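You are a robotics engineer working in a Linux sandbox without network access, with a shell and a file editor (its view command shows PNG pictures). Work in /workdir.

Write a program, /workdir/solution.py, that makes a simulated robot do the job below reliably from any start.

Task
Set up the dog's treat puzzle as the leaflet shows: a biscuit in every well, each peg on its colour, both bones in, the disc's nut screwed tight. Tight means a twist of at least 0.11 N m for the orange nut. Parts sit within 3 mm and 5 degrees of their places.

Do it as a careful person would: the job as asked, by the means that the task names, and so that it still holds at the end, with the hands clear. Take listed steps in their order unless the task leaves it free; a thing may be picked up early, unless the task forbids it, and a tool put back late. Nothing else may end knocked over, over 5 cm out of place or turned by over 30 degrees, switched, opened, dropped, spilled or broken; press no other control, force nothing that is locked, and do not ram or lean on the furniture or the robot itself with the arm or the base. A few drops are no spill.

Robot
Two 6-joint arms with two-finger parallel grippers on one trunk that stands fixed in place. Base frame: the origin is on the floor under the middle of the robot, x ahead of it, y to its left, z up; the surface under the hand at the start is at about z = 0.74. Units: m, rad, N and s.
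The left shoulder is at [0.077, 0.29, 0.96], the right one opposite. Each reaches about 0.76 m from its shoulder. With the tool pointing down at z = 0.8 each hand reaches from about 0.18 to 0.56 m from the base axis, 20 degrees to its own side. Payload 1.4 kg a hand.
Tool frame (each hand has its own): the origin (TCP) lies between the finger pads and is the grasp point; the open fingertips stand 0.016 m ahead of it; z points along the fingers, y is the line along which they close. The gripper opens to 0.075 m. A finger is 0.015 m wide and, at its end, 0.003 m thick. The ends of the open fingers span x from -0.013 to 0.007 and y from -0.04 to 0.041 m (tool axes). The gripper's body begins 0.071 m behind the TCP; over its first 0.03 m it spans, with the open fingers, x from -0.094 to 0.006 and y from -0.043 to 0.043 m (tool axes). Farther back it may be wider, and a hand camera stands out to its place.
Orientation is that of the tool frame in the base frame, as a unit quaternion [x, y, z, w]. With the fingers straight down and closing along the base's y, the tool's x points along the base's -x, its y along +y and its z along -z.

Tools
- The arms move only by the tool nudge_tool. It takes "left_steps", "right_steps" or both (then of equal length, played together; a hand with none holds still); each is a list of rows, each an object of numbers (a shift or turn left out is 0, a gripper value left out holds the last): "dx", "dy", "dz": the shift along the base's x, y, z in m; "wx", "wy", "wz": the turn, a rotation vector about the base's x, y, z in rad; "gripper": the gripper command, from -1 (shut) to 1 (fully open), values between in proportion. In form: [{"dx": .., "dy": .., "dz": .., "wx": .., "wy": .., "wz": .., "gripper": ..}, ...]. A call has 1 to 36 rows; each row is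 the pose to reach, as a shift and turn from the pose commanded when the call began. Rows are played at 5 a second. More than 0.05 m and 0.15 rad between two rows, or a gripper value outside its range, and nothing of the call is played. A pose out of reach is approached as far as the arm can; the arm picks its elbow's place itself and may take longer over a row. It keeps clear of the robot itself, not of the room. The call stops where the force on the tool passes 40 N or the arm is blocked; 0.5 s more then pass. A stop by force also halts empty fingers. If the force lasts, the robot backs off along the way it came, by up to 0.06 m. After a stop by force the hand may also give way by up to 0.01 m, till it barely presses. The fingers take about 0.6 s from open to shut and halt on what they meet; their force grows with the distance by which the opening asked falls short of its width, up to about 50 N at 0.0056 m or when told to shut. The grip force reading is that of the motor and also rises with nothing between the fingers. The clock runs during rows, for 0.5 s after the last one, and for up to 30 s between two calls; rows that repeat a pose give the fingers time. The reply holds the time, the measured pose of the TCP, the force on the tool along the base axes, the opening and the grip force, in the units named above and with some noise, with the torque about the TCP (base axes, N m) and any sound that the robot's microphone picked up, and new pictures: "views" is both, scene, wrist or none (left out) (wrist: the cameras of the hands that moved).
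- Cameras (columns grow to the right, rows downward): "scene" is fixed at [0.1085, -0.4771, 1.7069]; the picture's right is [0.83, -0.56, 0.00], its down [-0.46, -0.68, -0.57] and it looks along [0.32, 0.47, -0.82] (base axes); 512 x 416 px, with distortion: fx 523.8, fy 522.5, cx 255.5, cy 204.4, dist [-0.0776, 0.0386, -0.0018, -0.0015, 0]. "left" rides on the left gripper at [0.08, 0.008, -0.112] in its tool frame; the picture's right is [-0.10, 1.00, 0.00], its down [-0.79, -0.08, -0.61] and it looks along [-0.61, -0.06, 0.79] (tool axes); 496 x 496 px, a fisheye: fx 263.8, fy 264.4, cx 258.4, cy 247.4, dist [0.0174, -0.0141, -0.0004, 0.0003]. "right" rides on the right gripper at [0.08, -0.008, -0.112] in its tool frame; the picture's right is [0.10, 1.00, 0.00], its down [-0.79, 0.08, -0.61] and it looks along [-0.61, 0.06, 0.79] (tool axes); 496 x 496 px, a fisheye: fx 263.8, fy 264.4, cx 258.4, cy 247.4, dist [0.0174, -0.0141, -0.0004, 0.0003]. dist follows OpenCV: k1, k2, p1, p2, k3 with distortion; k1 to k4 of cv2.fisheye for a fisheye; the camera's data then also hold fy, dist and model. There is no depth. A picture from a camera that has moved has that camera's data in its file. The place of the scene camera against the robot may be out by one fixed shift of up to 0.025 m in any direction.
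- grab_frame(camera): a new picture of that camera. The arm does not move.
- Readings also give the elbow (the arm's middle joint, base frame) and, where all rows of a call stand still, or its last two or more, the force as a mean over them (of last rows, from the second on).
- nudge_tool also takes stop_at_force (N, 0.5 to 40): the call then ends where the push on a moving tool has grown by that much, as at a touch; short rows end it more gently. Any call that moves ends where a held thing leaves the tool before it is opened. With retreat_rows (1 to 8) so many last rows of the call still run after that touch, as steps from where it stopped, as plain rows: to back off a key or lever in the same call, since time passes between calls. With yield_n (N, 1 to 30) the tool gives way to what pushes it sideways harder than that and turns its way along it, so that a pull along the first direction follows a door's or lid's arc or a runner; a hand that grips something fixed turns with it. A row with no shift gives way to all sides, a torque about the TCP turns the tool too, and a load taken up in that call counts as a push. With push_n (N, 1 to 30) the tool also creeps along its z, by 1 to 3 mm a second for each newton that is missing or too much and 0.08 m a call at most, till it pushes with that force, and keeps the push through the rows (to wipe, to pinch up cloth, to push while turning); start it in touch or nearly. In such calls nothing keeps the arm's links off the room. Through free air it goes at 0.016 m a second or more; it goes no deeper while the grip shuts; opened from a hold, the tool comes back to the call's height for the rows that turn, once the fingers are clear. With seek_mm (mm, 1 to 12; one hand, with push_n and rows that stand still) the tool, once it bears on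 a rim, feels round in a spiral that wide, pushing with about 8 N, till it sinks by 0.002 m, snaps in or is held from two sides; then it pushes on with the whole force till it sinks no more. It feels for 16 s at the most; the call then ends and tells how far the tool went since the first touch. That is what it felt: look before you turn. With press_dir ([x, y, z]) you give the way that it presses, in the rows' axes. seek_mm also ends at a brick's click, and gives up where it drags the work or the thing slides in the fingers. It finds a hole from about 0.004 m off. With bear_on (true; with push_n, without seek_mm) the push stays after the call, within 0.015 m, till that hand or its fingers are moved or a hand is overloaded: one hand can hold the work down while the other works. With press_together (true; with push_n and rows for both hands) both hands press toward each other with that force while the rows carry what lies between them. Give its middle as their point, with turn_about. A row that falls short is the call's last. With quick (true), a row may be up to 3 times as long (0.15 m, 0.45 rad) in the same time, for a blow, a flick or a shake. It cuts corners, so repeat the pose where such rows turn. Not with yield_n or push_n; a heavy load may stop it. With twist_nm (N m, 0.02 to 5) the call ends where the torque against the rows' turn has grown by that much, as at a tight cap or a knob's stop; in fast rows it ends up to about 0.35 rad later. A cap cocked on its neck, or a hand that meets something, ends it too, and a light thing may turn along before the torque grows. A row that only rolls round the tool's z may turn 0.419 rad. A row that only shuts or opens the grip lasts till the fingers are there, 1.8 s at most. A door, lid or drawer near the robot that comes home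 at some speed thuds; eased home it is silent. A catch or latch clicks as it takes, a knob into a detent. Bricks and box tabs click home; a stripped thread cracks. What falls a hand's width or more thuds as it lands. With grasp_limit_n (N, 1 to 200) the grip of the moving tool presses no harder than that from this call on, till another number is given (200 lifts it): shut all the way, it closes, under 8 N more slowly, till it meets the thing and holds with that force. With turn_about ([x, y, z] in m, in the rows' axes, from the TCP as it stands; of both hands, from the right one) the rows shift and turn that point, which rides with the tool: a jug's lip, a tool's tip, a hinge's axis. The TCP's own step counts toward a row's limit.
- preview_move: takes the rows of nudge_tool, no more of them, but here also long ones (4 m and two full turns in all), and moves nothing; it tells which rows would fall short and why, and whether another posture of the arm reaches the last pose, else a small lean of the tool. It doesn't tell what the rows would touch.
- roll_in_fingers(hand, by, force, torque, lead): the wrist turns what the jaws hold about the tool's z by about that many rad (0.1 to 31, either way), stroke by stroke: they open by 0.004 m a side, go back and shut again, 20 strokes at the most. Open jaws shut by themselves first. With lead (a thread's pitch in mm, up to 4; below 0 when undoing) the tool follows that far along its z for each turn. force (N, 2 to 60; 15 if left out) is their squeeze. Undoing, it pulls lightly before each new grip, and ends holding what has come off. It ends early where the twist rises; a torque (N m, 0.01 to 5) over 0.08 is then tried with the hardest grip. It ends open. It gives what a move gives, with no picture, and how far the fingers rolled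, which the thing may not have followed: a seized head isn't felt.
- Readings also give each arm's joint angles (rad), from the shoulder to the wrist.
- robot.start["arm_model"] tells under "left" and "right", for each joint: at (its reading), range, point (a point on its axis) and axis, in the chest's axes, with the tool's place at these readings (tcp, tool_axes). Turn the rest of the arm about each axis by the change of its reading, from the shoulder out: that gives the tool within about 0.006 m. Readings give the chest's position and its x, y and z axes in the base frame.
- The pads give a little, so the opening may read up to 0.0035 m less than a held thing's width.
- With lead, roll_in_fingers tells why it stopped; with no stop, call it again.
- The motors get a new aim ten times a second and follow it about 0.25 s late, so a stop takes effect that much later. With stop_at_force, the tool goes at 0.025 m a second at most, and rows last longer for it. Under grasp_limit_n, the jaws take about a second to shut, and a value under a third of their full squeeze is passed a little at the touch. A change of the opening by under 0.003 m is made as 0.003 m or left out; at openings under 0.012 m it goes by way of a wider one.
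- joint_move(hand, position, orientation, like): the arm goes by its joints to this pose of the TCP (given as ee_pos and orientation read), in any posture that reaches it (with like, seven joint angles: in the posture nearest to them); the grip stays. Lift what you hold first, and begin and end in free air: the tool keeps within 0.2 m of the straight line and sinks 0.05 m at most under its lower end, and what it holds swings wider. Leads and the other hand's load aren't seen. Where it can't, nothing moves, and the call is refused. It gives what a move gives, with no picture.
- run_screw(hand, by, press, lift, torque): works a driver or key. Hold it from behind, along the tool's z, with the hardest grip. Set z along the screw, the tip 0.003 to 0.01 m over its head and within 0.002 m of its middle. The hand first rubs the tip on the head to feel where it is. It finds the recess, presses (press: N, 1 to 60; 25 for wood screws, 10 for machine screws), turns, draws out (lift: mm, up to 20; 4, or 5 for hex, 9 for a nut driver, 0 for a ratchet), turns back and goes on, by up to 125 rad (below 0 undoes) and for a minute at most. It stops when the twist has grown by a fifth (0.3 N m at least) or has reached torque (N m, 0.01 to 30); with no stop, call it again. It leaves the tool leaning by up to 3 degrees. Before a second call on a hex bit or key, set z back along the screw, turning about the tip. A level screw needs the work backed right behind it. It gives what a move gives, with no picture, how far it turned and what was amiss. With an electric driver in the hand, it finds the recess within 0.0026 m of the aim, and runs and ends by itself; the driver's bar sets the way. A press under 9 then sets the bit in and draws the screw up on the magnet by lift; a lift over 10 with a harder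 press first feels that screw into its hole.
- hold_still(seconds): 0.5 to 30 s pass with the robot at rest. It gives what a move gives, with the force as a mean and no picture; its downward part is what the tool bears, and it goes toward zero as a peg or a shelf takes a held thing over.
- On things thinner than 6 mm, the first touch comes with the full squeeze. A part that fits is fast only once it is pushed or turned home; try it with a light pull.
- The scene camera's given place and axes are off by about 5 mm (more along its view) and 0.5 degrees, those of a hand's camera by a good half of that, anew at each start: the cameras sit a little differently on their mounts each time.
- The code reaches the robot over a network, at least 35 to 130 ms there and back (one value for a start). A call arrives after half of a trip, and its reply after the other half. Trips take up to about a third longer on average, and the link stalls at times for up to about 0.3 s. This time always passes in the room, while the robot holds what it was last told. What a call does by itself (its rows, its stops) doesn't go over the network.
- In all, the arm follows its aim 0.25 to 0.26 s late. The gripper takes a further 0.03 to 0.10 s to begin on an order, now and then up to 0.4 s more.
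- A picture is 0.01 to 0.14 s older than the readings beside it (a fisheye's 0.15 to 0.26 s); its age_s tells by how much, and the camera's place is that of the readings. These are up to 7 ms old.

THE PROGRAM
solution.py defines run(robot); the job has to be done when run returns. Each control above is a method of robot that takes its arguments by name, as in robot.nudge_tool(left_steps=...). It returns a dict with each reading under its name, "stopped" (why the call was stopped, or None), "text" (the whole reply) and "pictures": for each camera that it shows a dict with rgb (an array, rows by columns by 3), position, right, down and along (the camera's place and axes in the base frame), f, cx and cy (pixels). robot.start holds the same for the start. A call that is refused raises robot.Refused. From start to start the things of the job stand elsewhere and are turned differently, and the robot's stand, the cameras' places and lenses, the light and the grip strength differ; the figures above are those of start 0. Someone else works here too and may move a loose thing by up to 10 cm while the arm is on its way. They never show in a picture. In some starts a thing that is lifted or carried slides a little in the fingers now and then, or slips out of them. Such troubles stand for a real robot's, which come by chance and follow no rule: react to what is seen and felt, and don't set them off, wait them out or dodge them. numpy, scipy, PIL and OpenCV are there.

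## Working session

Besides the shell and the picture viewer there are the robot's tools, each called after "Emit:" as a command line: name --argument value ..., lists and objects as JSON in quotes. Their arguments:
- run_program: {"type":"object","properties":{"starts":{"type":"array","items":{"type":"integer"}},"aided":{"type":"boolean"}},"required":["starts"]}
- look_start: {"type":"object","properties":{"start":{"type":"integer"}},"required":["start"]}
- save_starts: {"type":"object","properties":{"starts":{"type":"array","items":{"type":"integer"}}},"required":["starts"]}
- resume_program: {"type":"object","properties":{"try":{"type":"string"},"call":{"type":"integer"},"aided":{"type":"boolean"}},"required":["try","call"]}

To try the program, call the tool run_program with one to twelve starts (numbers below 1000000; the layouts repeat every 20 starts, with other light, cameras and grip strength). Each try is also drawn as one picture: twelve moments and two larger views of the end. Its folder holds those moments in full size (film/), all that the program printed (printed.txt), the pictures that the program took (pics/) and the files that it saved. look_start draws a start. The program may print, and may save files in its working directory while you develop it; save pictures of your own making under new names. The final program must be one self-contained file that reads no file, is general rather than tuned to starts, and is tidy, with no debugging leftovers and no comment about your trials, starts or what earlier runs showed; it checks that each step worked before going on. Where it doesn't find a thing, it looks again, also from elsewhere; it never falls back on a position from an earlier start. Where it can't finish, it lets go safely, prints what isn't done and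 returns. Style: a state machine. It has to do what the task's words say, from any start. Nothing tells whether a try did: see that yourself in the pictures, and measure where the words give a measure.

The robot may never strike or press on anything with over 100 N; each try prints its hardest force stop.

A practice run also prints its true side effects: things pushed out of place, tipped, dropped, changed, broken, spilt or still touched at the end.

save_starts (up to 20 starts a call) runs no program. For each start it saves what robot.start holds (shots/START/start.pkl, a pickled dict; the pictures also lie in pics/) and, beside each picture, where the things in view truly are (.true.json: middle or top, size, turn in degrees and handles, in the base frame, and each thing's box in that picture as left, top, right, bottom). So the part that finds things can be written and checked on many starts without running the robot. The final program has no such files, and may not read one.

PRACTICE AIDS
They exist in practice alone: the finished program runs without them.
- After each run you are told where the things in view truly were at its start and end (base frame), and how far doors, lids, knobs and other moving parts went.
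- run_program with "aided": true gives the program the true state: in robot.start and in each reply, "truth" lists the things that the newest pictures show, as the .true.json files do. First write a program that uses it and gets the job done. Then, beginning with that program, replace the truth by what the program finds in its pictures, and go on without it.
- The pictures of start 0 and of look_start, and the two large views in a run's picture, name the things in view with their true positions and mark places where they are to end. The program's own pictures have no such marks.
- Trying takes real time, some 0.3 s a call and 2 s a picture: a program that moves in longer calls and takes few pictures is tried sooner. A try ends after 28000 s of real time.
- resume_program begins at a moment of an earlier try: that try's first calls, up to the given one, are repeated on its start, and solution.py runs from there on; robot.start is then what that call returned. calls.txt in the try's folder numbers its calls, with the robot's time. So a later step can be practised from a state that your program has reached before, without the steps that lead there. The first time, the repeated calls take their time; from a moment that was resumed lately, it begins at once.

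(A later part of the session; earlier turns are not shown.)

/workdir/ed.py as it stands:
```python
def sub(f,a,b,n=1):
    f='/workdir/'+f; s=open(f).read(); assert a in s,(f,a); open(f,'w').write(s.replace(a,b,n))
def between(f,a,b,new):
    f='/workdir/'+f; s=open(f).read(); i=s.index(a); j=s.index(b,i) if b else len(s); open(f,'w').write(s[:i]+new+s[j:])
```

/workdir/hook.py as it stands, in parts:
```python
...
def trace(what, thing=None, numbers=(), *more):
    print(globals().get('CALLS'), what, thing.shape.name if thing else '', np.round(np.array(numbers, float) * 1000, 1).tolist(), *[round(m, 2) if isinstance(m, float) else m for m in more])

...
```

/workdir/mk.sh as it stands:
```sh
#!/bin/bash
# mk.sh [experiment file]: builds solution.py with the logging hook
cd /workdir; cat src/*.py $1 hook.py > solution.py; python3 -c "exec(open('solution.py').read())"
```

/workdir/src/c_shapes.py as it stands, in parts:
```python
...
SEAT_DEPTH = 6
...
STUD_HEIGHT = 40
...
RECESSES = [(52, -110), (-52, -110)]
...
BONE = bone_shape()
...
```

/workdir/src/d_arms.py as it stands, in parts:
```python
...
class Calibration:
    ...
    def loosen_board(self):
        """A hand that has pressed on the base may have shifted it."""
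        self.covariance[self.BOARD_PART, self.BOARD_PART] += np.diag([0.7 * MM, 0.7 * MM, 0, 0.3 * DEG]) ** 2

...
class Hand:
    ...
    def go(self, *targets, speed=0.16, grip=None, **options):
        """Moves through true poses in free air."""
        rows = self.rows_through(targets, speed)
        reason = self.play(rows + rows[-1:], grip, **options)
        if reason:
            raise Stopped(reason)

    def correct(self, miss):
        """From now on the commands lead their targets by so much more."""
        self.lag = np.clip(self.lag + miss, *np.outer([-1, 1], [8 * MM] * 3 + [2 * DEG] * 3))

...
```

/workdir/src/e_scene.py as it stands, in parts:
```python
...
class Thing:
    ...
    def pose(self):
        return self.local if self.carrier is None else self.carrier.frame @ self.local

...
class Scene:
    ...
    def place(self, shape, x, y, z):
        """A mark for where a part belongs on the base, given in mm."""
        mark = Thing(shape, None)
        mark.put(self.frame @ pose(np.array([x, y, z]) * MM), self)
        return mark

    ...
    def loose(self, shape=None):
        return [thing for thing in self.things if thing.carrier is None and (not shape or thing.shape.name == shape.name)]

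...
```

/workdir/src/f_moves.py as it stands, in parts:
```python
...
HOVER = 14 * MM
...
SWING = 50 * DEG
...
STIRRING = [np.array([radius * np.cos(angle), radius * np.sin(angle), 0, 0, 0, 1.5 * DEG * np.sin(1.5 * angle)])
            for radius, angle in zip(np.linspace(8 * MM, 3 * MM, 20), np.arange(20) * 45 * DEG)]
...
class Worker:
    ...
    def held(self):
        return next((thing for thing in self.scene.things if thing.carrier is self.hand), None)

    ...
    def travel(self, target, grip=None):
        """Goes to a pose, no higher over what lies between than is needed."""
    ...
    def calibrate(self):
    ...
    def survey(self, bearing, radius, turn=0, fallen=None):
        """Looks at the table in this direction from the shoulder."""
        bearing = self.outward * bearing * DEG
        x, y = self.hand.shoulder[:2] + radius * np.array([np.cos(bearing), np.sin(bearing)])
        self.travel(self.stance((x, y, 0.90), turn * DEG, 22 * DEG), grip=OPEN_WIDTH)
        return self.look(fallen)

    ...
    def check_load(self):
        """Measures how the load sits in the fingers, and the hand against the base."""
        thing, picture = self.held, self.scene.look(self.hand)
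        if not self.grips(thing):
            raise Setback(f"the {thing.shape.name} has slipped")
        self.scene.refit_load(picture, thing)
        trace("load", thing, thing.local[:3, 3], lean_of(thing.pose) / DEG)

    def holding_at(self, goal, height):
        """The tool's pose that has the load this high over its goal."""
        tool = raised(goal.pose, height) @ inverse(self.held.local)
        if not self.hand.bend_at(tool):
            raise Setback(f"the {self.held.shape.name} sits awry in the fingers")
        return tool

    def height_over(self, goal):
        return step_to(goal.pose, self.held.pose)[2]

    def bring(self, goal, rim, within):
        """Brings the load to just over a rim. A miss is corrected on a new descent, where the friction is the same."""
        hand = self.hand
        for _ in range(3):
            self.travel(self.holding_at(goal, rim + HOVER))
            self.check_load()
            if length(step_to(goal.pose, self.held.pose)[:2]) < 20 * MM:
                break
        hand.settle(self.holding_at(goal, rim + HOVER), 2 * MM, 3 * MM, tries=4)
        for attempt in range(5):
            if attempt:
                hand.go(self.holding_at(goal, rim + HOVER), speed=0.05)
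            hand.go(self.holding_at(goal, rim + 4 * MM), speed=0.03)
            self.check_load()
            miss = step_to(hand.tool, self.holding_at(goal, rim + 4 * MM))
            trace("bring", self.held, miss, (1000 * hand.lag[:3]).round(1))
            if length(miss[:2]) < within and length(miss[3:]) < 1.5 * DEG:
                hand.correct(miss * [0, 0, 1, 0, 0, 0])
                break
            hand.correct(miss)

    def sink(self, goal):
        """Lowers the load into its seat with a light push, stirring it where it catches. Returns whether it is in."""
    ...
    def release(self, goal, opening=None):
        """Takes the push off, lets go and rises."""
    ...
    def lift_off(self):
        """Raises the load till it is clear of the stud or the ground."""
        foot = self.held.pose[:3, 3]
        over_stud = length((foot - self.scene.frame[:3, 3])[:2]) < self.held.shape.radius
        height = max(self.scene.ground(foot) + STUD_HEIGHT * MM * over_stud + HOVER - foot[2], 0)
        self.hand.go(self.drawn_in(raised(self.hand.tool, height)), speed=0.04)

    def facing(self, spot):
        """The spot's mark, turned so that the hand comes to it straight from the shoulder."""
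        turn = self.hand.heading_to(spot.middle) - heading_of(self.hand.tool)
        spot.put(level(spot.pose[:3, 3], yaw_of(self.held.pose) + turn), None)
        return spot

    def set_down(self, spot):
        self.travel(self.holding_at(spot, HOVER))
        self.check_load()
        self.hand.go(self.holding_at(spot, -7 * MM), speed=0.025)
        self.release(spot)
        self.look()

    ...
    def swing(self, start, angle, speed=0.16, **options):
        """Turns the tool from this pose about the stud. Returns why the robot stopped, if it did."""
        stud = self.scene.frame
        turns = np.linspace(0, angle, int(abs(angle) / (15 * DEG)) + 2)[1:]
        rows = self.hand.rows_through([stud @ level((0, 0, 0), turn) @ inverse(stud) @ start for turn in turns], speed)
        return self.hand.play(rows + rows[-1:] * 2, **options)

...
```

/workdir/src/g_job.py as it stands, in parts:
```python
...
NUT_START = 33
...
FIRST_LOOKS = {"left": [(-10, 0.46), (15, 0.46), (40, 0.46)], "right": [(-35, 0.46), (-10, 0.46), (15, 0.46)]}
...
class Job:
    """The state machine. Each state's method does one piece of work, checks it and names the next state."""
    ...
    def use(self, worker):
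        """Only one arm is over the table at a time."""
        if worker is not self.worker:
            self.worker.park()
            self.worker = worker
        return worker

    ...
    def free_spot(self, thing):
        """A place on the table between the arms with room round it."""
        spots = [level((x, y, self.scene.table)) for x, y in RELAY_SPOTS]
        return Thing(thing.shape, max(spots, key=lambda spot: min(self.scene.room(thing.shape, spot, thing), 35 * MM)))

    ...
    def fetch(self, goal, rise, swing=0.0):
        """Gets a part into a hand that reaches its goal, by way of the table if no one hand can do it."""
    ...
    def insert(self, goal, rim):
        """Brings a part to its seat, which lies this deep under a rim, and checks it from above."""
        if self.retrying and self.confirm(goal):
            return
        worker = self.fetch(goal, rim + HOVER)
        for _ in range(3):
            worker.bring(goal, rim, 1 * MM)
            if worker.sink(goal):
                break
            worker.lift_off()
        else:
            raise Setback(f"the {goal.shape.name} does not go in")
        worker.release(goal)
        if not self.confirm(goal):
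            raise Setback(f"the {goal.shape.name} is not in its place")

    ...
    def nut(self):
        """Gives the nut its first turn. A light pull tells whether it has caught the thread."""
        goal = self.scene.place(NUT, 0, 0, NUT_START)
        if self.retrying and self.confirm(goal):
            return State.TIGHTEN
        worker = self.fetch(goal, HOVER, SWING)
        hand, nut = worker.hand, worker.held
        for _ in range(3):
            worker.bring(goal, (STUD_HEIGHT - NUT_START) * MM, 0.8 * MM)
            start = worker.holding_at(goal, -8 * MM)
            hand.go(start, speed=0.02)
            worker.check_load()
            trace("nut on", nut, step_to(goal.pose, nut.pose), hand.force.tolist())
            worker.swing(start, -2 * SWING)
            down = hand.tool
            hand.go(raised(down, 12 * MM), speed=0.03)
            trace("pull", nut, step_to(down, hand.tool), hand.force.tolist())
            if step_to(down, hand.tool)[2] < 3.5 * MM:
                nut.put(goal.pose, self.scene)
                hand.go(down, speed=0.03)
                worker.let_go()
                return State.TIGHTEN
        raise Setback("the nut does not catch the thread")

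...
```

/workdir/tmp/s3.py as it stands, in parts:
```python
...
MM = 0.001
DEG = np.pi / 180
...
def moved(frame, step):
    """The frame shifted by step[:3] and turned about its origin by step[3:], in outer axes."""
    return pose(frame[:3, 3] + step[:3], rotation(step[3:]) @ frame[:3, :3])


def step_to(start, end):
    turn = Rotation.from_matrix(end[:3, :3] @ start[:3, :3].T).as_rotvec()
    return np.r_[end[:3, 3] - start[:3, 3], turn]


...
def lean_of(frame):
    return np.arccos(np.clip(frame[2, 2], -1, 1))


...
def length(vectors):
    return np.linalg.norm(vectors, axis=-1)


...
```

```bash
cd /workdir && cat replay.py rp.py; echo ----; head -50 x3.py; ls runs/021_start7 | head -20; sed -n '810,816p' runs/021_start7/calls.txt | cut -c1-200
```

```text
import pickle, glob, cv2
class End(BaseException): pass
class Replay:
    class Refused(Exception): pass
    def __init__(s,run,stop=None):
        s.log=pickle.load(open(f'/workdir/runs/{run}/log.pkl','rb')); s.i=0; s.stop=stop; s.env=None
        files={c:sorted(glob.glob(f'/workdir/runs/{run}/pics/*_{c}.png'),key=lambda f:int(f.split('/')[-1].split('_')[0])) for c in('left','right','scene')}
        for n,kw,r in s.log:
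            for c,v in (r.get('pictures') or {}).items(): v['file']=files[c].pop(0)
        s.start=s.get(0)
    def get(s,i):
        r=dict(s.log[i][2])
        if r.get('pictures'): r['pictures']={c:dict(v,rgb=cv2.imread(v['file'])[:,:,::-1].copy()) for c,v in r['pictures'].items()}
        return r
    def __getattr__(s,name):
        def call(**kw):
            s.i+=1
            if s.i>=len(s.log) or (s.stop and s.i>s.stop): raise End('end')
            if s.log[s.i][0]!=name: raise End(f'diverged at {s.i}: {name} vs {s.log[s.i][0]}')
            if 'refused' in s.log[s.i][2]: raise s.Refused(s.log[s.i][2]['refused'])
            r=s.get(s.i)
            if s.env is not None:
                s.env['CALLS']=s.i+1; s.env['LAST']=r
                if r.get('truth'): s.env['TRUTH']=r['truth']
            return r
        return call
# replays a log through the current solution.py
import sys,os
from replay import *
g={'__name__':'s'}; exec(compile(open('/workdir/solution.py').read(),'solution.py','exec'),g)
R=Replay(sys.argv[1],int(sys.argv[2]) if len(sys.argv)>2 else None); R.env=g
try: g['_run'](R)
except End as e: print('END',e)
----

def mark(sc, shape, at):
    t = Thing(shape, at); return t
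def board_goal(sc, shape, x, y, z):
    t = Thing(shape, pose(np.array([x, y, z]) * MM)); t.carrier = sc; return t
def turned(goal, thing, plan):
    goal.put(level(goal.pose[:3, 3], yaw_of(thing.pose) + plan.turn), goal.carrier)

def run(robot):
    sc = Scene(); R = Worker(robot, 'right', sc); L = Worker(robot, 'left', sc); L.park()
    R.calibrate(); R.survey((-35, -10, 15))
    for name, at in (('nut', (0.35, -0.02)),):
        thing = sc.loose(name)[0]
        goal = mark(sc, thing.shape, level((*at, sc.table)))
        plan = R.plan(thing, goal.pose, 30 * MM); print(np.round(plan, 2))
        R.take(thing, plan); turned(goal, thing, plan)
        R.check_load()
        R.bring(goal, 14 * MM, 5 * MM)
        R.seat(goal, 0)
        R.release(goal, 56 * MM)
        R.look(); trace('seated', thing, step_to(goal.pose, thing.pose))
    for recess in RECESSES:
        thing = sc.loose('bone')[0]
        goal = board_goal(sc, BONE, *recess, -SEAT_DEPTH)
        plan = R.plan(thing, goal.pose, 30 * MM); print(np.round(plan, 2))
        R.take(thing, plan); turned(goal, thing, plan)
        goal.local[:3, :3] = np.diag(np.sign(np.diag(goal.local)[:3]))
        R.check_load()
        R.bring(goal, 14 * MM, 1 * MM)
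        R.seat(goal, 6 * MM)
        R.release(goal, 42 * MM)
        trace('seated', thing, [], sc.refit(R.look(), thing)); trace('seated', thing, step_to(goal.pose, thing.pose))
    R.park()
    L.calibrate(); L.survey((-10, 15, 40))
    for shape, place, h in [(DISC, (0, 0, 0), 40), (NUT, (0, 0, 26), 7)]:
        thing = sc.loose(shape.name)[0]
        goal = board_goal(sc, shape, *place)
        plan = L.plan(thing, goal.pose, h * MM + 12 * MM, 50 * DEG * (shape is NUT)); print(np.round(plan, 2))
        L.take(thing, plan); turned(goal, thing, plan)
        L.check_load()
        L.bring(goal, (h + (8 if shape is DISC else 14)) * MM, 1 * MM)
        if shape is NUT: break
        L.seat(goal, h * MM)
        L.release(goal, 56 * MM)
        sc.refit(L.look(), thing); trace('seated', thing, step_to(goal.pose, thing.pose))
    hand = L.hand
    def where(tag):
        L.check_load(); trace(tag, thing, (inverse(sc.frame) @ thing.pose)[:3, 3], hand.force.tolist(), hand.twist, hand.width, hand.reply['stopped'], [k for k in hand.reply if 'sound' in k or 'hear' in k])
    start = raised(goal.pose, -3 * MM) @ inverse(thing.local)
    hand.go(start, speed=0.02); where('down')
calls.txt
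film
film.png
log.pkl
pics
printed.txt
snaps.pkl
solution.py
trace.txt
810 1406.1 s hold_still
811 1406.2 s grab_frame
812 1409.8 s nudge_tool
813 1411.0 s hold_still
814 1411.1 s grab_frame
815 1412.8 s nudge_tool
816 1414.2 s nudge_tool
```

```bash
cd /workdir && mkdir -p bak/src_021 && cp src/* bak/src_021/ && python3 - <<'E'
from ed import *
f='src/f_moves.py'
between(f,'    def sink(self, goal):','    def release(','''    def sink(self, goal):
        """Lowers the load into its seat with a light push, working it loose where it catches. Returns whether it is in."""
        hand, thing = self.hand, self.held
        for attempt in range(4):
            if attempt:
                self.work_loose(goal, stir=attempt > 1)
            height = np.inf
            while height == np.inf or 1.5 * MM < self.height_over(goal) < height - 6 * MM:
                height = self.height_over(goal)
                hand.go(self.holding_at(goal, max(height - 16 * MM, -5 * MM)), speed=0.025)
            self.scene.calibration.loosen_board()
            self.check_load()
            trace("sink", thing, step_to(thing.pose, goal.pose), hand.force.tolist())
            if self.height_over(goal) < 1.5 * MM and lean_of(thing.pose) < 3 * DEG:
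                return True
        return False

    def work_loose(self, goal, stir):
        """A push on a rim bends the arm aside. This draws the load back to the middle till it drops."""
        hand, height = self.hand, self.height_over(goal)
        aim, lead = self.holding_at(goal, height - 6 * MM), np.zeros(6)
        for attempt in range(8):
            lead = np.clip(lead + step_to(hand.tool, aim) * [1, 1, 0, 0, 0, 0], -15 * MM, 15 * MM)
            steps = STIRRING if stir and attempt % 3 == 2 else []
            hand.go(*[moved(aim, lead + step) for step in steps], moved(aim, lead), speed=0.03)
            trace("slide", self.held, step_to(self.held.pose, goal.pose), (1000 * lead[:2]).round(1), hand.force.tolist(), len(steps))
            if self.height_over(goal) < max(height - 4 * MM, 1 * MM):
                return

''')
E
cat > x4.py <<'E'

def run(robot):
    job = Job(robot); sc = job.scene; L, R = job.workers
    job.use(R).calibrate()
    for b, d in FIRST_LOOKS['right']: R.survey(b, d)
    rng = np.random.default_rng(1)
    goal = sc.place(BONE, *RECESSES[1], -SEAT_DEPTH)
    sc.things.remove(min(sc.loose(BONE), key=lambda t: t.pose[0, 3]))
    job.fetch(goal, 20 * MM)
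    yaw = goal.local[:3, :3].copy()
    for k in range(14):
        bias = rng.normal(0, 1.2, 2) * (k >= 8)
        goal.local = pose(np.r_[np.add(RECESSES[k % 4 != 3], bias), -SEAT_DEPTH] * MM, yaw)
        trace('try', None, [], k, bias.round(1))
        R.bring(goal, SEAT_DEPTH * MM, 1 * MM)
        trace('result', None, [], R.sink(goal))
        R.lift_off()
    R.set_down(R.facing(job.free_spot(R.held)))
E
./mk.sh x4.py
```

```text
(no output)
```

Emit:
run_program --starts '[7]'

```text
start 7: the program ran to its end; ended at 551 s after 449 calls; force stops 0; side effects: none; picture: runs/022_start7/film.png
truly, at the start (base frame, m): treat puzzle base middle [0.53, 0.085, 0.779], turned -90.0 degrees; dog biscuit middle [0.443, -0.196, 0.757], turned -166.0 degrees; dog biscuit middle [0.457, -0.25, 0.757], turned -126.0 degrees; dog biscuit middle [0.471, -0.304, 0.757], turned -86.0 degrees; dog biscuit middle [0.495, -0.185, 0.757], turned -46.0 degrees; dog biscuit middle [0.509, -0.24, 0.757], turned -6.0 degrees; dog biscuit middle [0.523, -0.294, 0.757], turned 34.0 degrees; dog biscuit middle [0.547, -0.175, 0.757], turned 74.0 degrees; dog biscuit middle [0.561, -0.229, 0.757], turned 114.0 degrees; dog biscuit middle [0.575, -0.284, 0.757], turned 154.0 degrees; red peg middle [0.462, 0.368, 0.769], turned -168.0 degrees; yellow peg middle [0.449, 0.433, 0.769], turned -168.0 degrees; blue peg middle [0.476, 0.303, 0.769], turned -168.0 degrees; bone lid middle [0.636, -0.142, 0.76], turned -76.0 degrees; bone lid middle [0.654, -0.215, 0.76], turned -76.0 degrees; green disc middle [0.609, 0.399, 0.761], turned -138.0 degrees
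truly, at the end (base frame, m): treat puzzle base middle [0.53, 0.085, 0.779], turned -90.0 degrees; dog biscuit middle [0.443, -0.196, 0.757], turned -166.0 degrees; dog biscuit middle [0.457, -0.25, 0.757], turned -126.0 degrees; dog biscuit middle [0.471, -0.304, 0.757], turned -86.0 degrees; dog biscuit middle [0.495, -0.185, 0.757], turned -46.0 degrees; dog biscuit middle [0.509, -0.24, 0.757], turned -6.0 degrees; dog biscuit middle [0.523, -0.294, 0.757], turned 34.0 degrees; dog biscuit middle [0.547, -0.175, 0.757], turned 74.0 degrees; dog biscuit middle [0.561, -0.229, 0.757], turned 114.0 degrees; dog biscuit middle [0.575, -0.284, 0.757], turned 154.0 degrees; red peg middle [0.462, 0.368, 0.769], turned -168.0 degrees; yellow peg middle [0.449, 0.433, 0.769], turned -168.0 degrees; blue peg middle [0.476, 0.303, 0.769], turned -168.0 degrees; bone lid middle [0.636, -0.142, 0.76], turned -76.0 degrees; bone lid middle [0.337, 0.002, 0.752], turned -43.0 degrees; green disc middle [0.609, 0.399, 0.761], turned -138.0 degrees
```

```bash
cd /workdir; grep -v -e settle -e width -e state -e fits -e load runs/022_start7/trace.txt | cut -c1-130
```

```text
5 board  [520.8, 59.5, 768.2] 0.97 589
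35 plan bone [668.4, -204.7, 741.1] right [14.0, 36.0, -14.0]
43 take bone [-1.4, -1.0, -8.0, 2.7, 8.5, 1.1] 0.94
48 take bone [-0.5, -0.2, -1.1, 1.6, 4.2, 2.8] 0.95
52 try  [] 0 [0. 0.]
61 bring bone [-1.7, -1.5, -7.4, -6.3, 5.6, 4.0] [1.8 1.1 4.3]
65 bring bone [-0.1, 0.1, 0.1, -3.9, 7.3, -3.6] [ 0.1 -0.4 -3. ]
68 sink bone [-1.7, -0.5, 0.9, -1.2, 3.6, -6.4] [-0.06, -0.11, 2.42]
68 result  [] True
69 try  [] 1 [ 0. -0.]
78 bring bone [-1.2, -1.6, -7.3, -3.5, 8.3, 0.3] [1.6 1.6 4.2]
82 bring bone [-0.5, -0.7, 0.2, -1.8, 8.0, -2.6] [ 0.4  0.  -3.1]
85 sink bone [-6.0, -5.3, -5.4, -23.2, 12.3, -6.5] [-1.15, -0.41, 3.53]
86 slide bone [-5.4, -4.2, -5.3, -38.2, 33.7, 2.8] [-5.7 -4.6] [1.4, 0.8, 2.4] 0
87 slide bone [-1.0, 0.3, -4.5, -33.5, 35.3, 9.2] [-10.3  -7.9] [2.3, 0.4, -0.1] 0
88 slide bone [-0.9, 0.6, -4.2, -32.1, 36.0, 10.0] [-10.5  -6.9] [3.1, 0.7, -0.3] 0
89 slide bone [-0.8, 0.4, -4.3, -31.2, 36.8, 9.8] [-10.5  -5.6] [1.8, -1.0, -0.1] 0
90 slide bone [-0.9, 0.3, -4.3, -30.2, 37.7, 10.0] [-10.5  -4.6] [0.3, -0.1, 0.5] 0
91 slide bone [-0.8, 0.2, -4.3, -29.5, 38.5, 11.0] [-10.4  -3.6] [1.6, -0.6, -0.3] 0
92 slide bone [-0.8, 0.2, -4.5, -26.7, 39.1, 11.5] [-10.3  -2.7] [1.1, -1.5, -0.5] 0
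93 slide bone [-0.9, 0.0, -4.5, -22.6, 36.9, 11.8] [-10.1  -2. ] [0.5, -0.6, 0.3] 0
96 sink bone [-3.0, -0.6, 0.2, -2.6, 11.3, 4.5] [-1.37, -1.16, 1.73]
96 result  [] True
97 try  [] 2 [0. 0.]
106 bring bone [-1.4, -1.2, -7.8, -7.5, 7.3, 1.3] [1.5 2.2 4.3]
110 bring bone [1.7, -0.2, 2.9, 2.3, -3.7, -1.3] [ 0.1  1.  -3.6]
114 bring bone [-0.1, -0.3, -1.0, -1.0, 7.0, -0.9] [ 1.8  0.8 -0.7]
117 sink bone [-2.3, -0.7, 0.5, -0.3, 6.6, -1.5] [-0.14, 0.16, 2.61]
117 result  [] True
118 try  [] 3 [-0.  0.]
125 bring bone [-0.2, -1.5, -1.4, 1.7, 6.3, 5.6] [ 1.8  0.8 -1.7]
129 bring bone [-0.5, 0.0, 1.5, -2.8, 1.2, -0.3] [ 1.5 -0.7 -3.1]
132 sink bone [-2.2, -0.5, 0.1, -2.4, 10.1, -1.7] [-0.61, 0.06, 1.7]
132 result  [] True
133 try  [] 4 [0. 0.]
143 bring bone [-0.7, -2.4, -7.5, -4.0, 7.7, -0.4] [1.8 2.3 5.8]
147 bring bone [-0.1, -1.7, -1.2, -4.6, 11.5, 0.3] [ 1.1 -0.1 -1.7]
151 bring bone [0.2, 1.6, -0.2, 4.9, -0.0, -0.3] [ 1.  -1.7 -2.9]
155 bring bone [-2.0, -0.0, -0.8, -2.8, -3.9, -0.4] [ 1.2 -0.2 -3.1]
159 bring bone [0.6, 1.3, 1.4, -1.5, -8.4, 3.0] [-0.8 -0.2 -3.9]
162 sink bone [-2.4, -0.8, 0.5, 0.6, 5.9, 0.8] [0.51, 0.54, 1.71]
162 result  [] True
163 try  [] 5 [0. 0.]
172 bring bone [-0.6, -2.3, -7.8, -6.8, 10.3, -2.3] [1.1 1.  3.8]
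176 bring bone [0.2, 1.8, 1.8, 0.6, 3.0, 2.7] [ 0.6 -1.3 -4. ]
180 bring bone [-0.7, 1.1, 0.9, 6.0, 0.5, 3.5] [ 0.8  0.5 -2.2]
184 bring bone [-0.5, 0.0, -0.1, 0.8, -8.9, 1.9] [ 0.1  1.6 -1.3]
187 sink bone [-1.9, -0.8, 0.3, 0.1, 8.5, 2.3] [0.25, -0.04, 2.12]
187 result  [] True
188 try  [] 6 [-0. -0.]
196 bring bone [-0.2, 0.1, -4.7, -4.3, 1.2, 0.1] [0.7 1.2 1.9]
199 sink bone [-0.9, 0.0, 0.6, -0.7, 1.5, 1.6] [-0.15, -0.27, 1.04]
199 result  [] True
200 try  [] 7 [-0.  0.]
207 bring bone [0.6, -1.2, -1.8, -6.4, 10.0, 0.9] [ 0.7  1.2 -2.8]
211 bring bone [1.3, -0.5, 1.3, 1.1, -5.0, 2.8] [ 1.2 -0.1 -4.6]
215 bring bone [-1.5, 0.8, 0.2, 1.9, 4.0, -2.2] [ 2.5 -0.6 -3.2]
219 bring bone [0.5, 1.6, 1.8, 1.2, -13.4, 3.3] [ 1.   0.2 -3. ]
223 bring bone [-0.3, -0.7, -0.5, -1.4, 5.7, -3.6] [ 1.5  1.8 -1.2]
226 sink bone [-4.4, -4.5, -6.1, -19.3, 21.1, -9.3] [-0.97, -0.97, 2.27]
227 slide bone [-3.3, -4.3, -6.0, -22.3, 33.7, -8.8] [-3.9 -3.9] [0.3, -2.0, 1.4] 0
228 slide bone [-0.3, -1.9, -5.9, -24.5, 36.5, -8.2] [-6.4 -7.6] [-0.2, -0.6, 1.7] 0
229 slide bone [-0.6, -1.6, -6.2, -24.4, 36.6, -9.2] [-5.9 -8.9] [0.6, 1.4, 2.0] 0
230 slide bone [-0.2, 0.0, -5.5, -23.1, 34.8, -8.1] [-5.6 -9.8] [2.4, 1.3, -0.7] 0
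231 slide bone [-0.8, 1.2, -5.1, -20.1, 33.9, -9.4] [-5.  -9.2] [-0.7, -0.3, 0.3] 0
232 slide bone [-0.6, 1.0, -4.7, -21.7, 29.5, -6.7] [-5.1 -7.5] [-1.3, 0.1, 0.6] 0
233 slide bone [-0.4, 1.0, -3.8, -18.8, 23.7, -4.9] [-5.  -5.9] [-0.8, -0.2, 0.6] 0
234 slide bone [-0.3, 0.6, -3.5, -18.7, 21.9, -3.7] [-4.8 -4.4] [-1.1, -1.0, -0.6] 0
237 sink bone [-2.4, -0.2, -0.1, -8.2, 2.6, 1.5] [-2.42, -1.69, 1.24]
237 result  [] True
238 try  [] 8 [ 0.  -0.4]
246 bring bone [-0.8, -2.8, -6.0, -11.4, 15.2, -2.8] [1.5 1.6 2. ]
250 bring bone [1.2, -0.3, 2.4, 7.0, -7.0, -2.0] [ 0.7 -1.2 -4. ]
254 bring bone [-2.1, 1.6, -0.3, -4.5, 3.3, 1.5] [ 1.9 -1.5 -1.6]
258 bring bone [-0.5, 2.0, -1.6, -1.5, 0.9, 0.7] [-0.2  0.1 -1.9]
262 bring bone [1.2, -2.0, 1.4, -0.7, 0.7, -3.6] [-0.8  2.1 -3.5]
265 sink bone [-3.3, -4.8, -5.1, -11.7, -2.8, -1.0] [-2.35, -1.53, 3.58]
266 slide bone [-4.0, -3.8, -4.9, -26.1, 24.6, 2.7] [-3.3 -4.5] [0.7, 0.2, 1.5] 0
267 slide bone [-1.9, -1.9, -4.7, -28.7, 27.8, 2.8] [-6.7 -7.7] [1.0, 0.7, 1.6] 0
268 slide bone [-1.7, -1.5, -4.9, -32.8, 33.0, 3.1] [-8. -9.] [1.5, 2.3, -0.4] 0
269 slide bone [-1.6, -0.6, -5.0, -31.7, 36.9, 3.6] [-8.8 -9.7] [3.1, 2.1, 0.0] 0
270 slide bone [-1.4, 0.4, -4.9, -31.2, 39.2, 5.6] [-9.6 -9.6] [4.8, 2.6, -2.3] 0
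271 slide bone [-1.4, 0.2, -4.8, -31.5, 39.3, 5.2] [-10.1  -8.6] [1.8, 2.5, -0.9] 0
272 slide bone [-1.2, 0.3, -4.5, -31.1, 39.4, 7.0] [-10.6  -7.7] [2.5, 0.8, -0.9] 0
273 slide bone [-1.3, 0.0, -5.2, -31.6, 40.4, 6.7] [-10.9  -6.8] [6.2, 1.8, -3.1] 0
276 sink bone [-3.5, -0.9, 0.0, -7.7, -7.0, 7.0] [-2.46, -1.68, 2.15]
276 result  [] True
277 try  [] 9 [-0.9 -0.3]
286 bring bone [-0.6, -3.1, -7.6, -9.1, 15.7, -4.4] [1.7 1.4 3.6]
290 bring bone [0.7, 1.3, 2.6, 6.2, -12.7, -0.8] [ 1.1 -1.7 -4. ]
294 bring bone [-1.1, 0.7, -0.6, -0.3, 1.3, 2.5] [ 1.8 -0.4 -1.4]
298 bring bone [-1.2, 0.3, -0.3, -3.2, 4.6, 3.0] [ 0.7  0.2 -2. ]
302 bring bone [1.6, 1.1, 0.8, 4.0, -2.9, 1.9] [-0.4  0.6 -2.4]
305 sink bone [-6.2, -5.7, -5.6, -11.8, 6.0, -1.7] [-0.85, -1.21, 2.44]
306 slide bone [-4.1, -3.3, -6.2, -30.8, 31.4, 1.1] [-6.1 -5.4] [0.9, -0.1, 0.3] 0
307 slide bone [-2.2, -1.3, -6.0, -31.6, 35.0, 2.4] [-9.5 -8. ] [1.3, 1.8, 1.0] 0
308 slide bone [-1.9, -1.3, -6.3, -36.1, 40.4, 1.9] [-11.   -8.6] [4.0, 2.5, -1.0] 0
309 slide bone [-1.8, -0.5, -6.5, -34.2, 43.0, 4.0] [-11.9  -9.1] [3.2, 1.5, -0.2] 0
310 slide bone [-1.7, 0.1, -6.2, -35.1, 46.3, 6.2] [-12.7  -8.8] [3.4, 1.3, -1.5] 0
311 slide bone [-1.6, 0.0, -6.4, -35.1, 46.5, 6.1] [-13.4  -8. ] [3.8, 1.4, -1.3] 0
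312 slide bone [-1.6, 0.1, -6.5, -33.7, 47.6, 6.7] [-13.9  -7.2] [3.5, -0.4, -0.8] 0
313 slide bone [-1.6, 0.1, -6.6, -32.7, 48.6, 7.3] [-14.4  -6.5] [3.6, 0.4, -1.9] 0
316 sink bone [-3.4, -1.7, -0.1, -2.1, 14.5, -0.5] [-2.77, -2.46, 3.05]
316 result  [] True
317 try  [] 10 [ 0.  -0.3]
325 bring bone [-0.7, -0.8, -5.2, -3.9, 10.4, -0.2] [0.9 1.4 2.2]
329 bring bone [-0.2, -1.2, 0.2, 0.7, -7.7, -3.2] [ 0.3  0.5 -3. ]
333 bring bone [0.6, -0.2, -0.5, -3.3, -2.8, -4.0] [ 0.1 -0.7 -2.8]
336 sink bone [-5.6, -5.2, -6.3, -26.3, 32.3, -0.8] [-0.96, -0.58, 3.46]
337 slide bone [-2.2, -2.1, -6.2, -27.1, 33.3, -0.4] [-4.8 -4.6] [0.6, 0.8, 0.9] 0
338 slide bone [-2.2, -1.7, -6.2, -32.2, 38.1, -0.3] [-6.3 -6. ] [0.8, 1.1, 2.8] 0
339 slide bone [-0.7, 0.2, -5.4, -28.5, 37.3, 1.8] [-7.6 -6.9] [2.3, 1.3, 0.2] 0
340 slide bone [-0.6, 0.1, -5.3, -28.6, 37.9, 1.5] [-7.5 -6.1] [1.9, 0.1, 0.3] 0
341 slide bone [-0.6, 0.1, -5.1, -28.4, 36.8, 1.5] [-7.2 -5.4] [0.3, 0.2, -0.3] 0
342 slide bone [-0.7, -0.0, -5.3, -28.6, 37.3, 1.4] [-7.  -4.6] [-0.2, -0.3, 0.5] 0
343 slide bone [-0.6, -0.1, -4.8, -28.0, 36.6, 1.1] [-6.8 -4. ] [0.5, 0.3, -0.8] 0
344 slide bone [-0.5, 0.0, -5.0, -22.2, 30.9, 1.5] [-6.6 -3.5] [0.5, -0.5, 0.2] 0
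347 sink bone [-2.6, -1.5, -0.4, -9.6, 17.2, 0.3] [-2.16, -1.9, 3.02]
347 result  [] True
348 try  [] 11 [1.6 1.2]
354 bring bone [0.2, -0.5, 0.1, -0.8, 6.4, 1.6] [ 0.1 -0.7 -3.3]
357 sink bone [-1.0, -1.1, -5.7, -2.9, 6.5, 3.0] [-2.33, -0.45, 5.48]
358 slide bone [-2.6, -2.3, -6.0, -10.7, 17.7, 1.2] [-0.9 -1.1] [0.1, 0.5, 2.6] 0
359 slide bone [-2.8, -2.2, -6.1, -18.0, 29.2, 1.3] [-3.1 -3.1] [0.5, 0.9, 2.0] 0
360 slide bone [-2.7, -1.5, -7.1, -25.8, 38.2, 1.4] [-5.2 -4.9] [3.2, 2.1, 1.4] 0
361 slide bone [-1.7, -0.8, -6.5, -26.7, 39.6, 1.3] [-7.  -5.8] [1.4, 1.2, 1.4] 0
362 slide bone [-0.4, -0.1, -6.6, -25.5, 38.5, 1.4] [-7.8 -6. ] [1.0, 1.4, 1.3] 0
363 slide bone [-0.4, -0.1, -6.6, -25.5, 38.5, 1.4] [-7.3 -5.6] [0.8, 1.6, 1.4] 0
364 slide bone [-0.3, -0.2, -6.6, -25.5, 37.9, 1.2] [-6.9 -5.1] [0.2, 1.2, 0.7] 0
365 slide bone [-0.2, -0.2, -6.5, -25.0, 36.0, 1.7] [-6.3 -4.7] [-0.9, -0.2, 1.8] 0
368 sink bone [-6.5, -4.5, -6.7, -25.0, 34.9, -0.9] [-2.15, -1.06, 2.3]
369 slide bone [-3.2, -2.6, -6.8, -27.0, 38.1, -1.0] [-5.7 -4. ] [0.9, 0.7, 1.4] 0
370 slide bone [-0.4, -0.7, -6.7, -25.6, 35.8, -0.8] [-8.  -5.9] [1.9, 1.3, 1.5] 0
371 slide bone [1.3, 1.3, -3.0, -20.4, 27.1, 0.6] [-7.5 -6. ] [3.1, 1.7, 0.6] 20
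372 slide bone [1.1, 1.6, -3.1, -19.1, 25.4, 1.3] [-5.6 -4.2] [-1.1, 0.0, -1.0] 0
373 slide bone [1.1, 1.5, -2.1, -13.1, 17.7, 1.9] [-4.  -2.1] [-1.1, -1.0, -0.3] 0
376 sink bone [-0.8, 1.0, -0.4, -7.7, 20.0, 0.1] [-3.14, -1.83, 2.54]
376 result  [] True
377 try  [] 12 [-3.3 -2.3]
386 bring bone [-3.2, -2.8, -8.3, -10.6, 16.8, -1.8] [2.2 2.2 4.4]
390 bring bone [1.3, 0.6, 2.2, 4.1, -7.8, -3.6] [-1.  -0.6 -4. ]
394 bring bone [0.5, -0.0, -0.2, -4.3, 0.3, 2.3] [ 0.3  0.  -1.8]
397 sink bone [-6.0, -3.6, -5.8, -20.0, 21.5, 4.1] [-0.55, -0.86, 3.36]
398 slide bone [-4.7, -3.0, -6.2, -29.3, 36.5, 6.7] [-5.5 -3.1] [3.3, 0.3, -0.3] 0
399 slide bone [-4.6, -1.8, -6.9, -35.1, 49.4, 9.9] [-9.4 -5.5] [5.6, 1.7, -0.7] 0
400 slide bone [-4.5, -0.6, -8.5, -39.9, 59.2, 14.5] [-12.9  -6.6] [4.4, 1.6, -0.9] 0
401 slide bone [-3.0, 0.2, -9.5, -40.3, 61.2, 17.2] [-15.   -6.5] [2.5, 0.5, 0.8] 0
402 slide bone [2.6, 1.4, -8.3, -27.6, 47.4, 12.4] [-15.   -5.6] [1.1, -0.5, 1.7] 0
403 slide bone [4.6, 2.4, -7.0, -14.0, 31.7, 13.3] [-11.4  -3.6] [-3.0, -4.2, 2.0] 0
404 slide bone [1.4, 0.0, -7.2, -8.8, 29.3, 8.7] [-6.  -1.1] [-1.6, -0.9, 2.6] 0
405 slide bone [0.8, -0.3, -7.1, -7.2, 28.9, 7.5] [-3.9 -0.9] [-1.2, -1.0, 1.9] 0
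408 sink bone [-4.8, -4.5, -7.4, -6.9, 42.0, 4.2] [-2.24, -0.69, 4.05]
409 slide bone [-2.3, -0.6, -7.2, -12.0, 31.8, 3.1] [-3.8 -4.4] [0.7, 0.7, 1.7] 0
410 slide bone [-1.8, 0.0, -7.5, -12.7, 32.6, 3.4] [-5.4 -4.7] [2.1, 3.6, 1.3] 0
411 slide bone [1.5, 1.8, -7.1, -12.8, 23.8, 10.0] [-6.5 -4.4] [-0.1, -0.9, 1.3] 20
412 slide bone [1.3, 1.7, -7.0, -11.0, 23.4, 8.7] [-4.4 -2.4] [-1.4, -0.9, 2.2] 0
413 slide bone [-0.7, 0.1, -6.9, -11.0, 24.6, 7.4] [-2.7 -0.6] [-1.5, -1.4, 1.8] 0
414 slide bone [-4.8, -2.5, -5.8, -17.2, 32.3, 11.9] [-2.8 -0.3] [1.5, 1.9, 0.2] 20
415 slide bone [-4.6, -2.6, -6.0, -27.0, 44.1, 11.4] [-6.8 -2.6] [4.3, 1.9, -3.1] 0
416 slide bone [-4.3, -1.7, -7.5, -33.9, 56.3, 13.4] [-10.4  -4.7] [3.0, 1.3, -1.0] 0
419 sink bone [-4.6, -2.6, -1.4, -17.4, 34.0, 9.0] [-1.3, -0.89, 0.96]
419 result  [] True
420 try  [] 13 [-0.2 -0.5]
426 bring bone [0.4, -0.5, 1.0, -3.5, 0.4, 5.1] [ 0.3  0.  -2. ]
429 sink bone [-4.4, -4.8, -6.1, -18.6, 19.3, 4.1] [-1.05, -0.62, 2.71]
430 slide bone [-3.0, -2.7, -6.0, -26.4, 27.2, 4.9] [-4.  -4.5] [-0.5, 1.4, 1.4] 0
431 slide bone [-0.9, -0.6, -6.2, -28.3, 31.4, 5.8] [-6.4 -6.6] [2.8, 2.1, -1.0] 0
432 slide bone [-0.9, -0.4, -5.6, -27.7, 33.7, 5.0] [-6.6 -6.7] [1.7, 1.5, -0.5] 0
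433 slide bone [-0.8, -0.5, -5.6, -29.0, 33.4, 5.9] [-6.8 -6.5] [1.8, 0.1, -0.4] 0
434 slide bone [-0.8, -0.5, -5.5, -28.4, 32.8, 6.0] [-6.8 -6.4] [0.7, 0.8, -0.2] 0
435 slide bone [-0.7, -0.4, -5.3, -28.4, 33.0, 6.0] [-6.9 -6.3] [1.8, 1.1, 0.3] 0
436 slide bone [-0.7, -0.4, -5.3, -28.4, 33.0, 6.0] [-6.8 -6.1] [2.4, -0.1, -0.3] 0
437 slide bone [-0.7, -0.2, -5.3, -26.8, 33.0, 6.8] [-6.8 -5.9] [1.3, -0.2, -0.1] 0
440 sink bone [-2.4, -1.9, -0.9, -11.5, 17.0, 2.7] [-1.4, -1.33, 1.65]
440 result  [] True
```

```bash
cd /workdir && grep -h -e "nut on" -e pull runs/02[01]_start*/trace.txt | cut -c1-120 && python3 - <<'E'
from ed import *
f='src/f_moves.py'; g='src/g_job.py'
between(f,'    def work_loose(self','    def release(','''    def work_loose(self, goal, stir):
        """A push on a rim bends the arm aside. This draws the load back to the middle, and may stir it there."""
        aim, lead = self.holding_at(goal, self.height_over(goal) - 6 * MM), np.zeros(6)
        for _ in range(4):
            miss = step_to(self.held.pose, goal.pose)[:2]
            trace("slide", self.held, step_to(self.held.pose, goal.pose), (1000 * lead[:2]).round(1), self.hand.force.tolist())
            if length(miss) < 1 * MM:
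                break
            lead[:2] = np.clip(lead[:2] + miss, -12 * MM, 12 * MM)
            self.hand.go(moved(aim, lead), speed=0.03)
        if stir:
            self.hand.go(*[moved(aim, lead + step) for step in STIRRING], moved(aim, lead), speed=0.035)

''')
between(f,'    def bring(self','    def sink(','''    def bring(self, goal, rim, within):
        """Brings the load to just over a rim. A miss is corrected on a new descent, where the friction is the same."""
        hand = self.hand
        for _ in range(3):
            self.travel(self.holding_at(goal, rim + HOVER))
            self.check_load()
            if length(step_to(goal.pose, self.held.pose)[:2]) < 20 * MM:
                break
        hand.go(self.holding_at(goal, rim + HOVER), speed=0.05)
        for attempt in range(4):
            hand.go(self.holding_at(goal, rim + 4 * MM), speed=0.03)
            self.check_load()
            miss = step_to(hand.tool, self.holding_at(goal, rim + 4 * MM))
            trace("bring", self.held, miss, (1000 * hand.lag[:3]).round(1))
            if attempt == 3 or (length(miss[:2]) < within and length(miss[3:]) < 1.5 * DEG):
                hand.correct(0.7 * miss * [0, 0, 1, 0, 0, 0])
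                return
            hand.correct(miss * (0.5 if attempt else 0.9))
            hand.go(self.holding_at(goal, rim + HOVER), speed=0.05)

''')
sub(g,'''            worker.bring(goal, (STUD_HEIGHT - NUT_START) * MM, 0.8 * MM)
            start = worker.holding_at(goal, -8 * MM)
            hand.go(start, speed=0.02)
            worker.check_load()
            trace("nut on", nut, step_to(goal.pose, nut.pose), hand.force.tolist())
            worker.swing(start, -2 * SWING)
''','''            worker.bring(goal, (STUD_HEIGHT - NUT_START) * MM, 1 * MM)
            worker.sink(goal)
            start = worker.holding_at(goal, -8 * MM)
            hand.go(start, speed=0.02)
            trace("nut on", nut, step_to(goal.pose, nut.pose), hand.force.tolist())
            worker.swing(start, -2 * SWING)
''')
sub(g,"worker.bring(goal, rim, 1 * MM)","worker.bring(goal, rim, 1.2 * MM)")
E
./mk.sh
```

```text
510 nut on nut [-0.2, -0.0, -0.4, -14.1, 22.0, 1.0] [0.99, -0.68, 1.89]
512 pull nut [0.1, -0.0, 1.5, 3.2, 8.2, 2.0] [1.7, -0.2, -4.5]
484 nut on nut [-0.3, -0.1, -0.4, -11.4, 20.0, -1.0] [1.46, -1.02, 4.36]
486 pull nut [0.1, 0.1, 1.0, 1.9, 1.3, 0.1] [-1.6, -0.1, -3.6]
Setback at the nut on the stud: the nut has slipped
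591 nut on nut [-0.3, -0.1, -0.2, -10.9, 18.0, 1.6] [1.35, -1.36, 4.32]
593 pull nut [0.2, 0.1, 1.2, 3.4, 3.5, -1.7] [-2.3, 0.1, -3.3]
Setback at the nut on the stud: the nut has slipped
552 nut on nut [0.0, -0.3, -0.2, -8.5, 3.1, 1.1] [1.13, -0.81, 3.99]
554 pull nut [-0.1, 0.0, 1.2, 2.2, 5.6, 0.1] [-0.3, -0.2, -3.0]
Setback at the nut on the stud: the nut has slipped
555 nut on nut [1.5, 1.1, 6.6, -7.7, 4.2, -0.1] [1.8, -1.27, 4.84]
557 pull nut [-0.1, -1.4, 10.2, -2.4, 0.5, -0.7] [-0.9, 1.0, -0.7]
565 nut on nut [-0.9, -0.3, 0.1, -13.1, 29.0, -1.1] [1.57, -1.01, 3.62]
567 pull nut [-0.4, 0.9, 1.2, 1.0, 0.7, -3.7] [-3.3, 1.7, -6.1]
488 nut on nut [0.2, 0.3, -0.8, -1.7, 13.7, -2.7] [1.85, -1.3, 3.1]
490 pull nut [-0.1, 0.0, 0.7, 3.6, 7.2, -2.8] [-4.1, 0.9, -4.6]
526 nut on nut [2.0, -0.9, 6.0, -7.5, -6.8, -6.2] [3.33, -2.18, 5.73]
528 pull nut [-2.2, 0.8, 4.2, 4.8, 13.0, 0.1] [0.2, -0.5, -1.0]
555 nut on nut [0.1, -0.1, -0.4, -5.5, 5.1, -1.7] [-1.96, 1.09, 2.99]
557 pull nut [0.1, 0.1, 0.9, 4.6, 8.8, -3.8] [-0.8, 0.6, -2.5]
511 nut on nut [-0.0, -0.0, -0.5, -7.0, 9.7, 2.3] [-0.14, -0.29, 3.55]
513 pull nut [0.1, 0.0, 0.8, 3.9, 5.7, -0.0] [-1.1, 0.5, -3.6]
```

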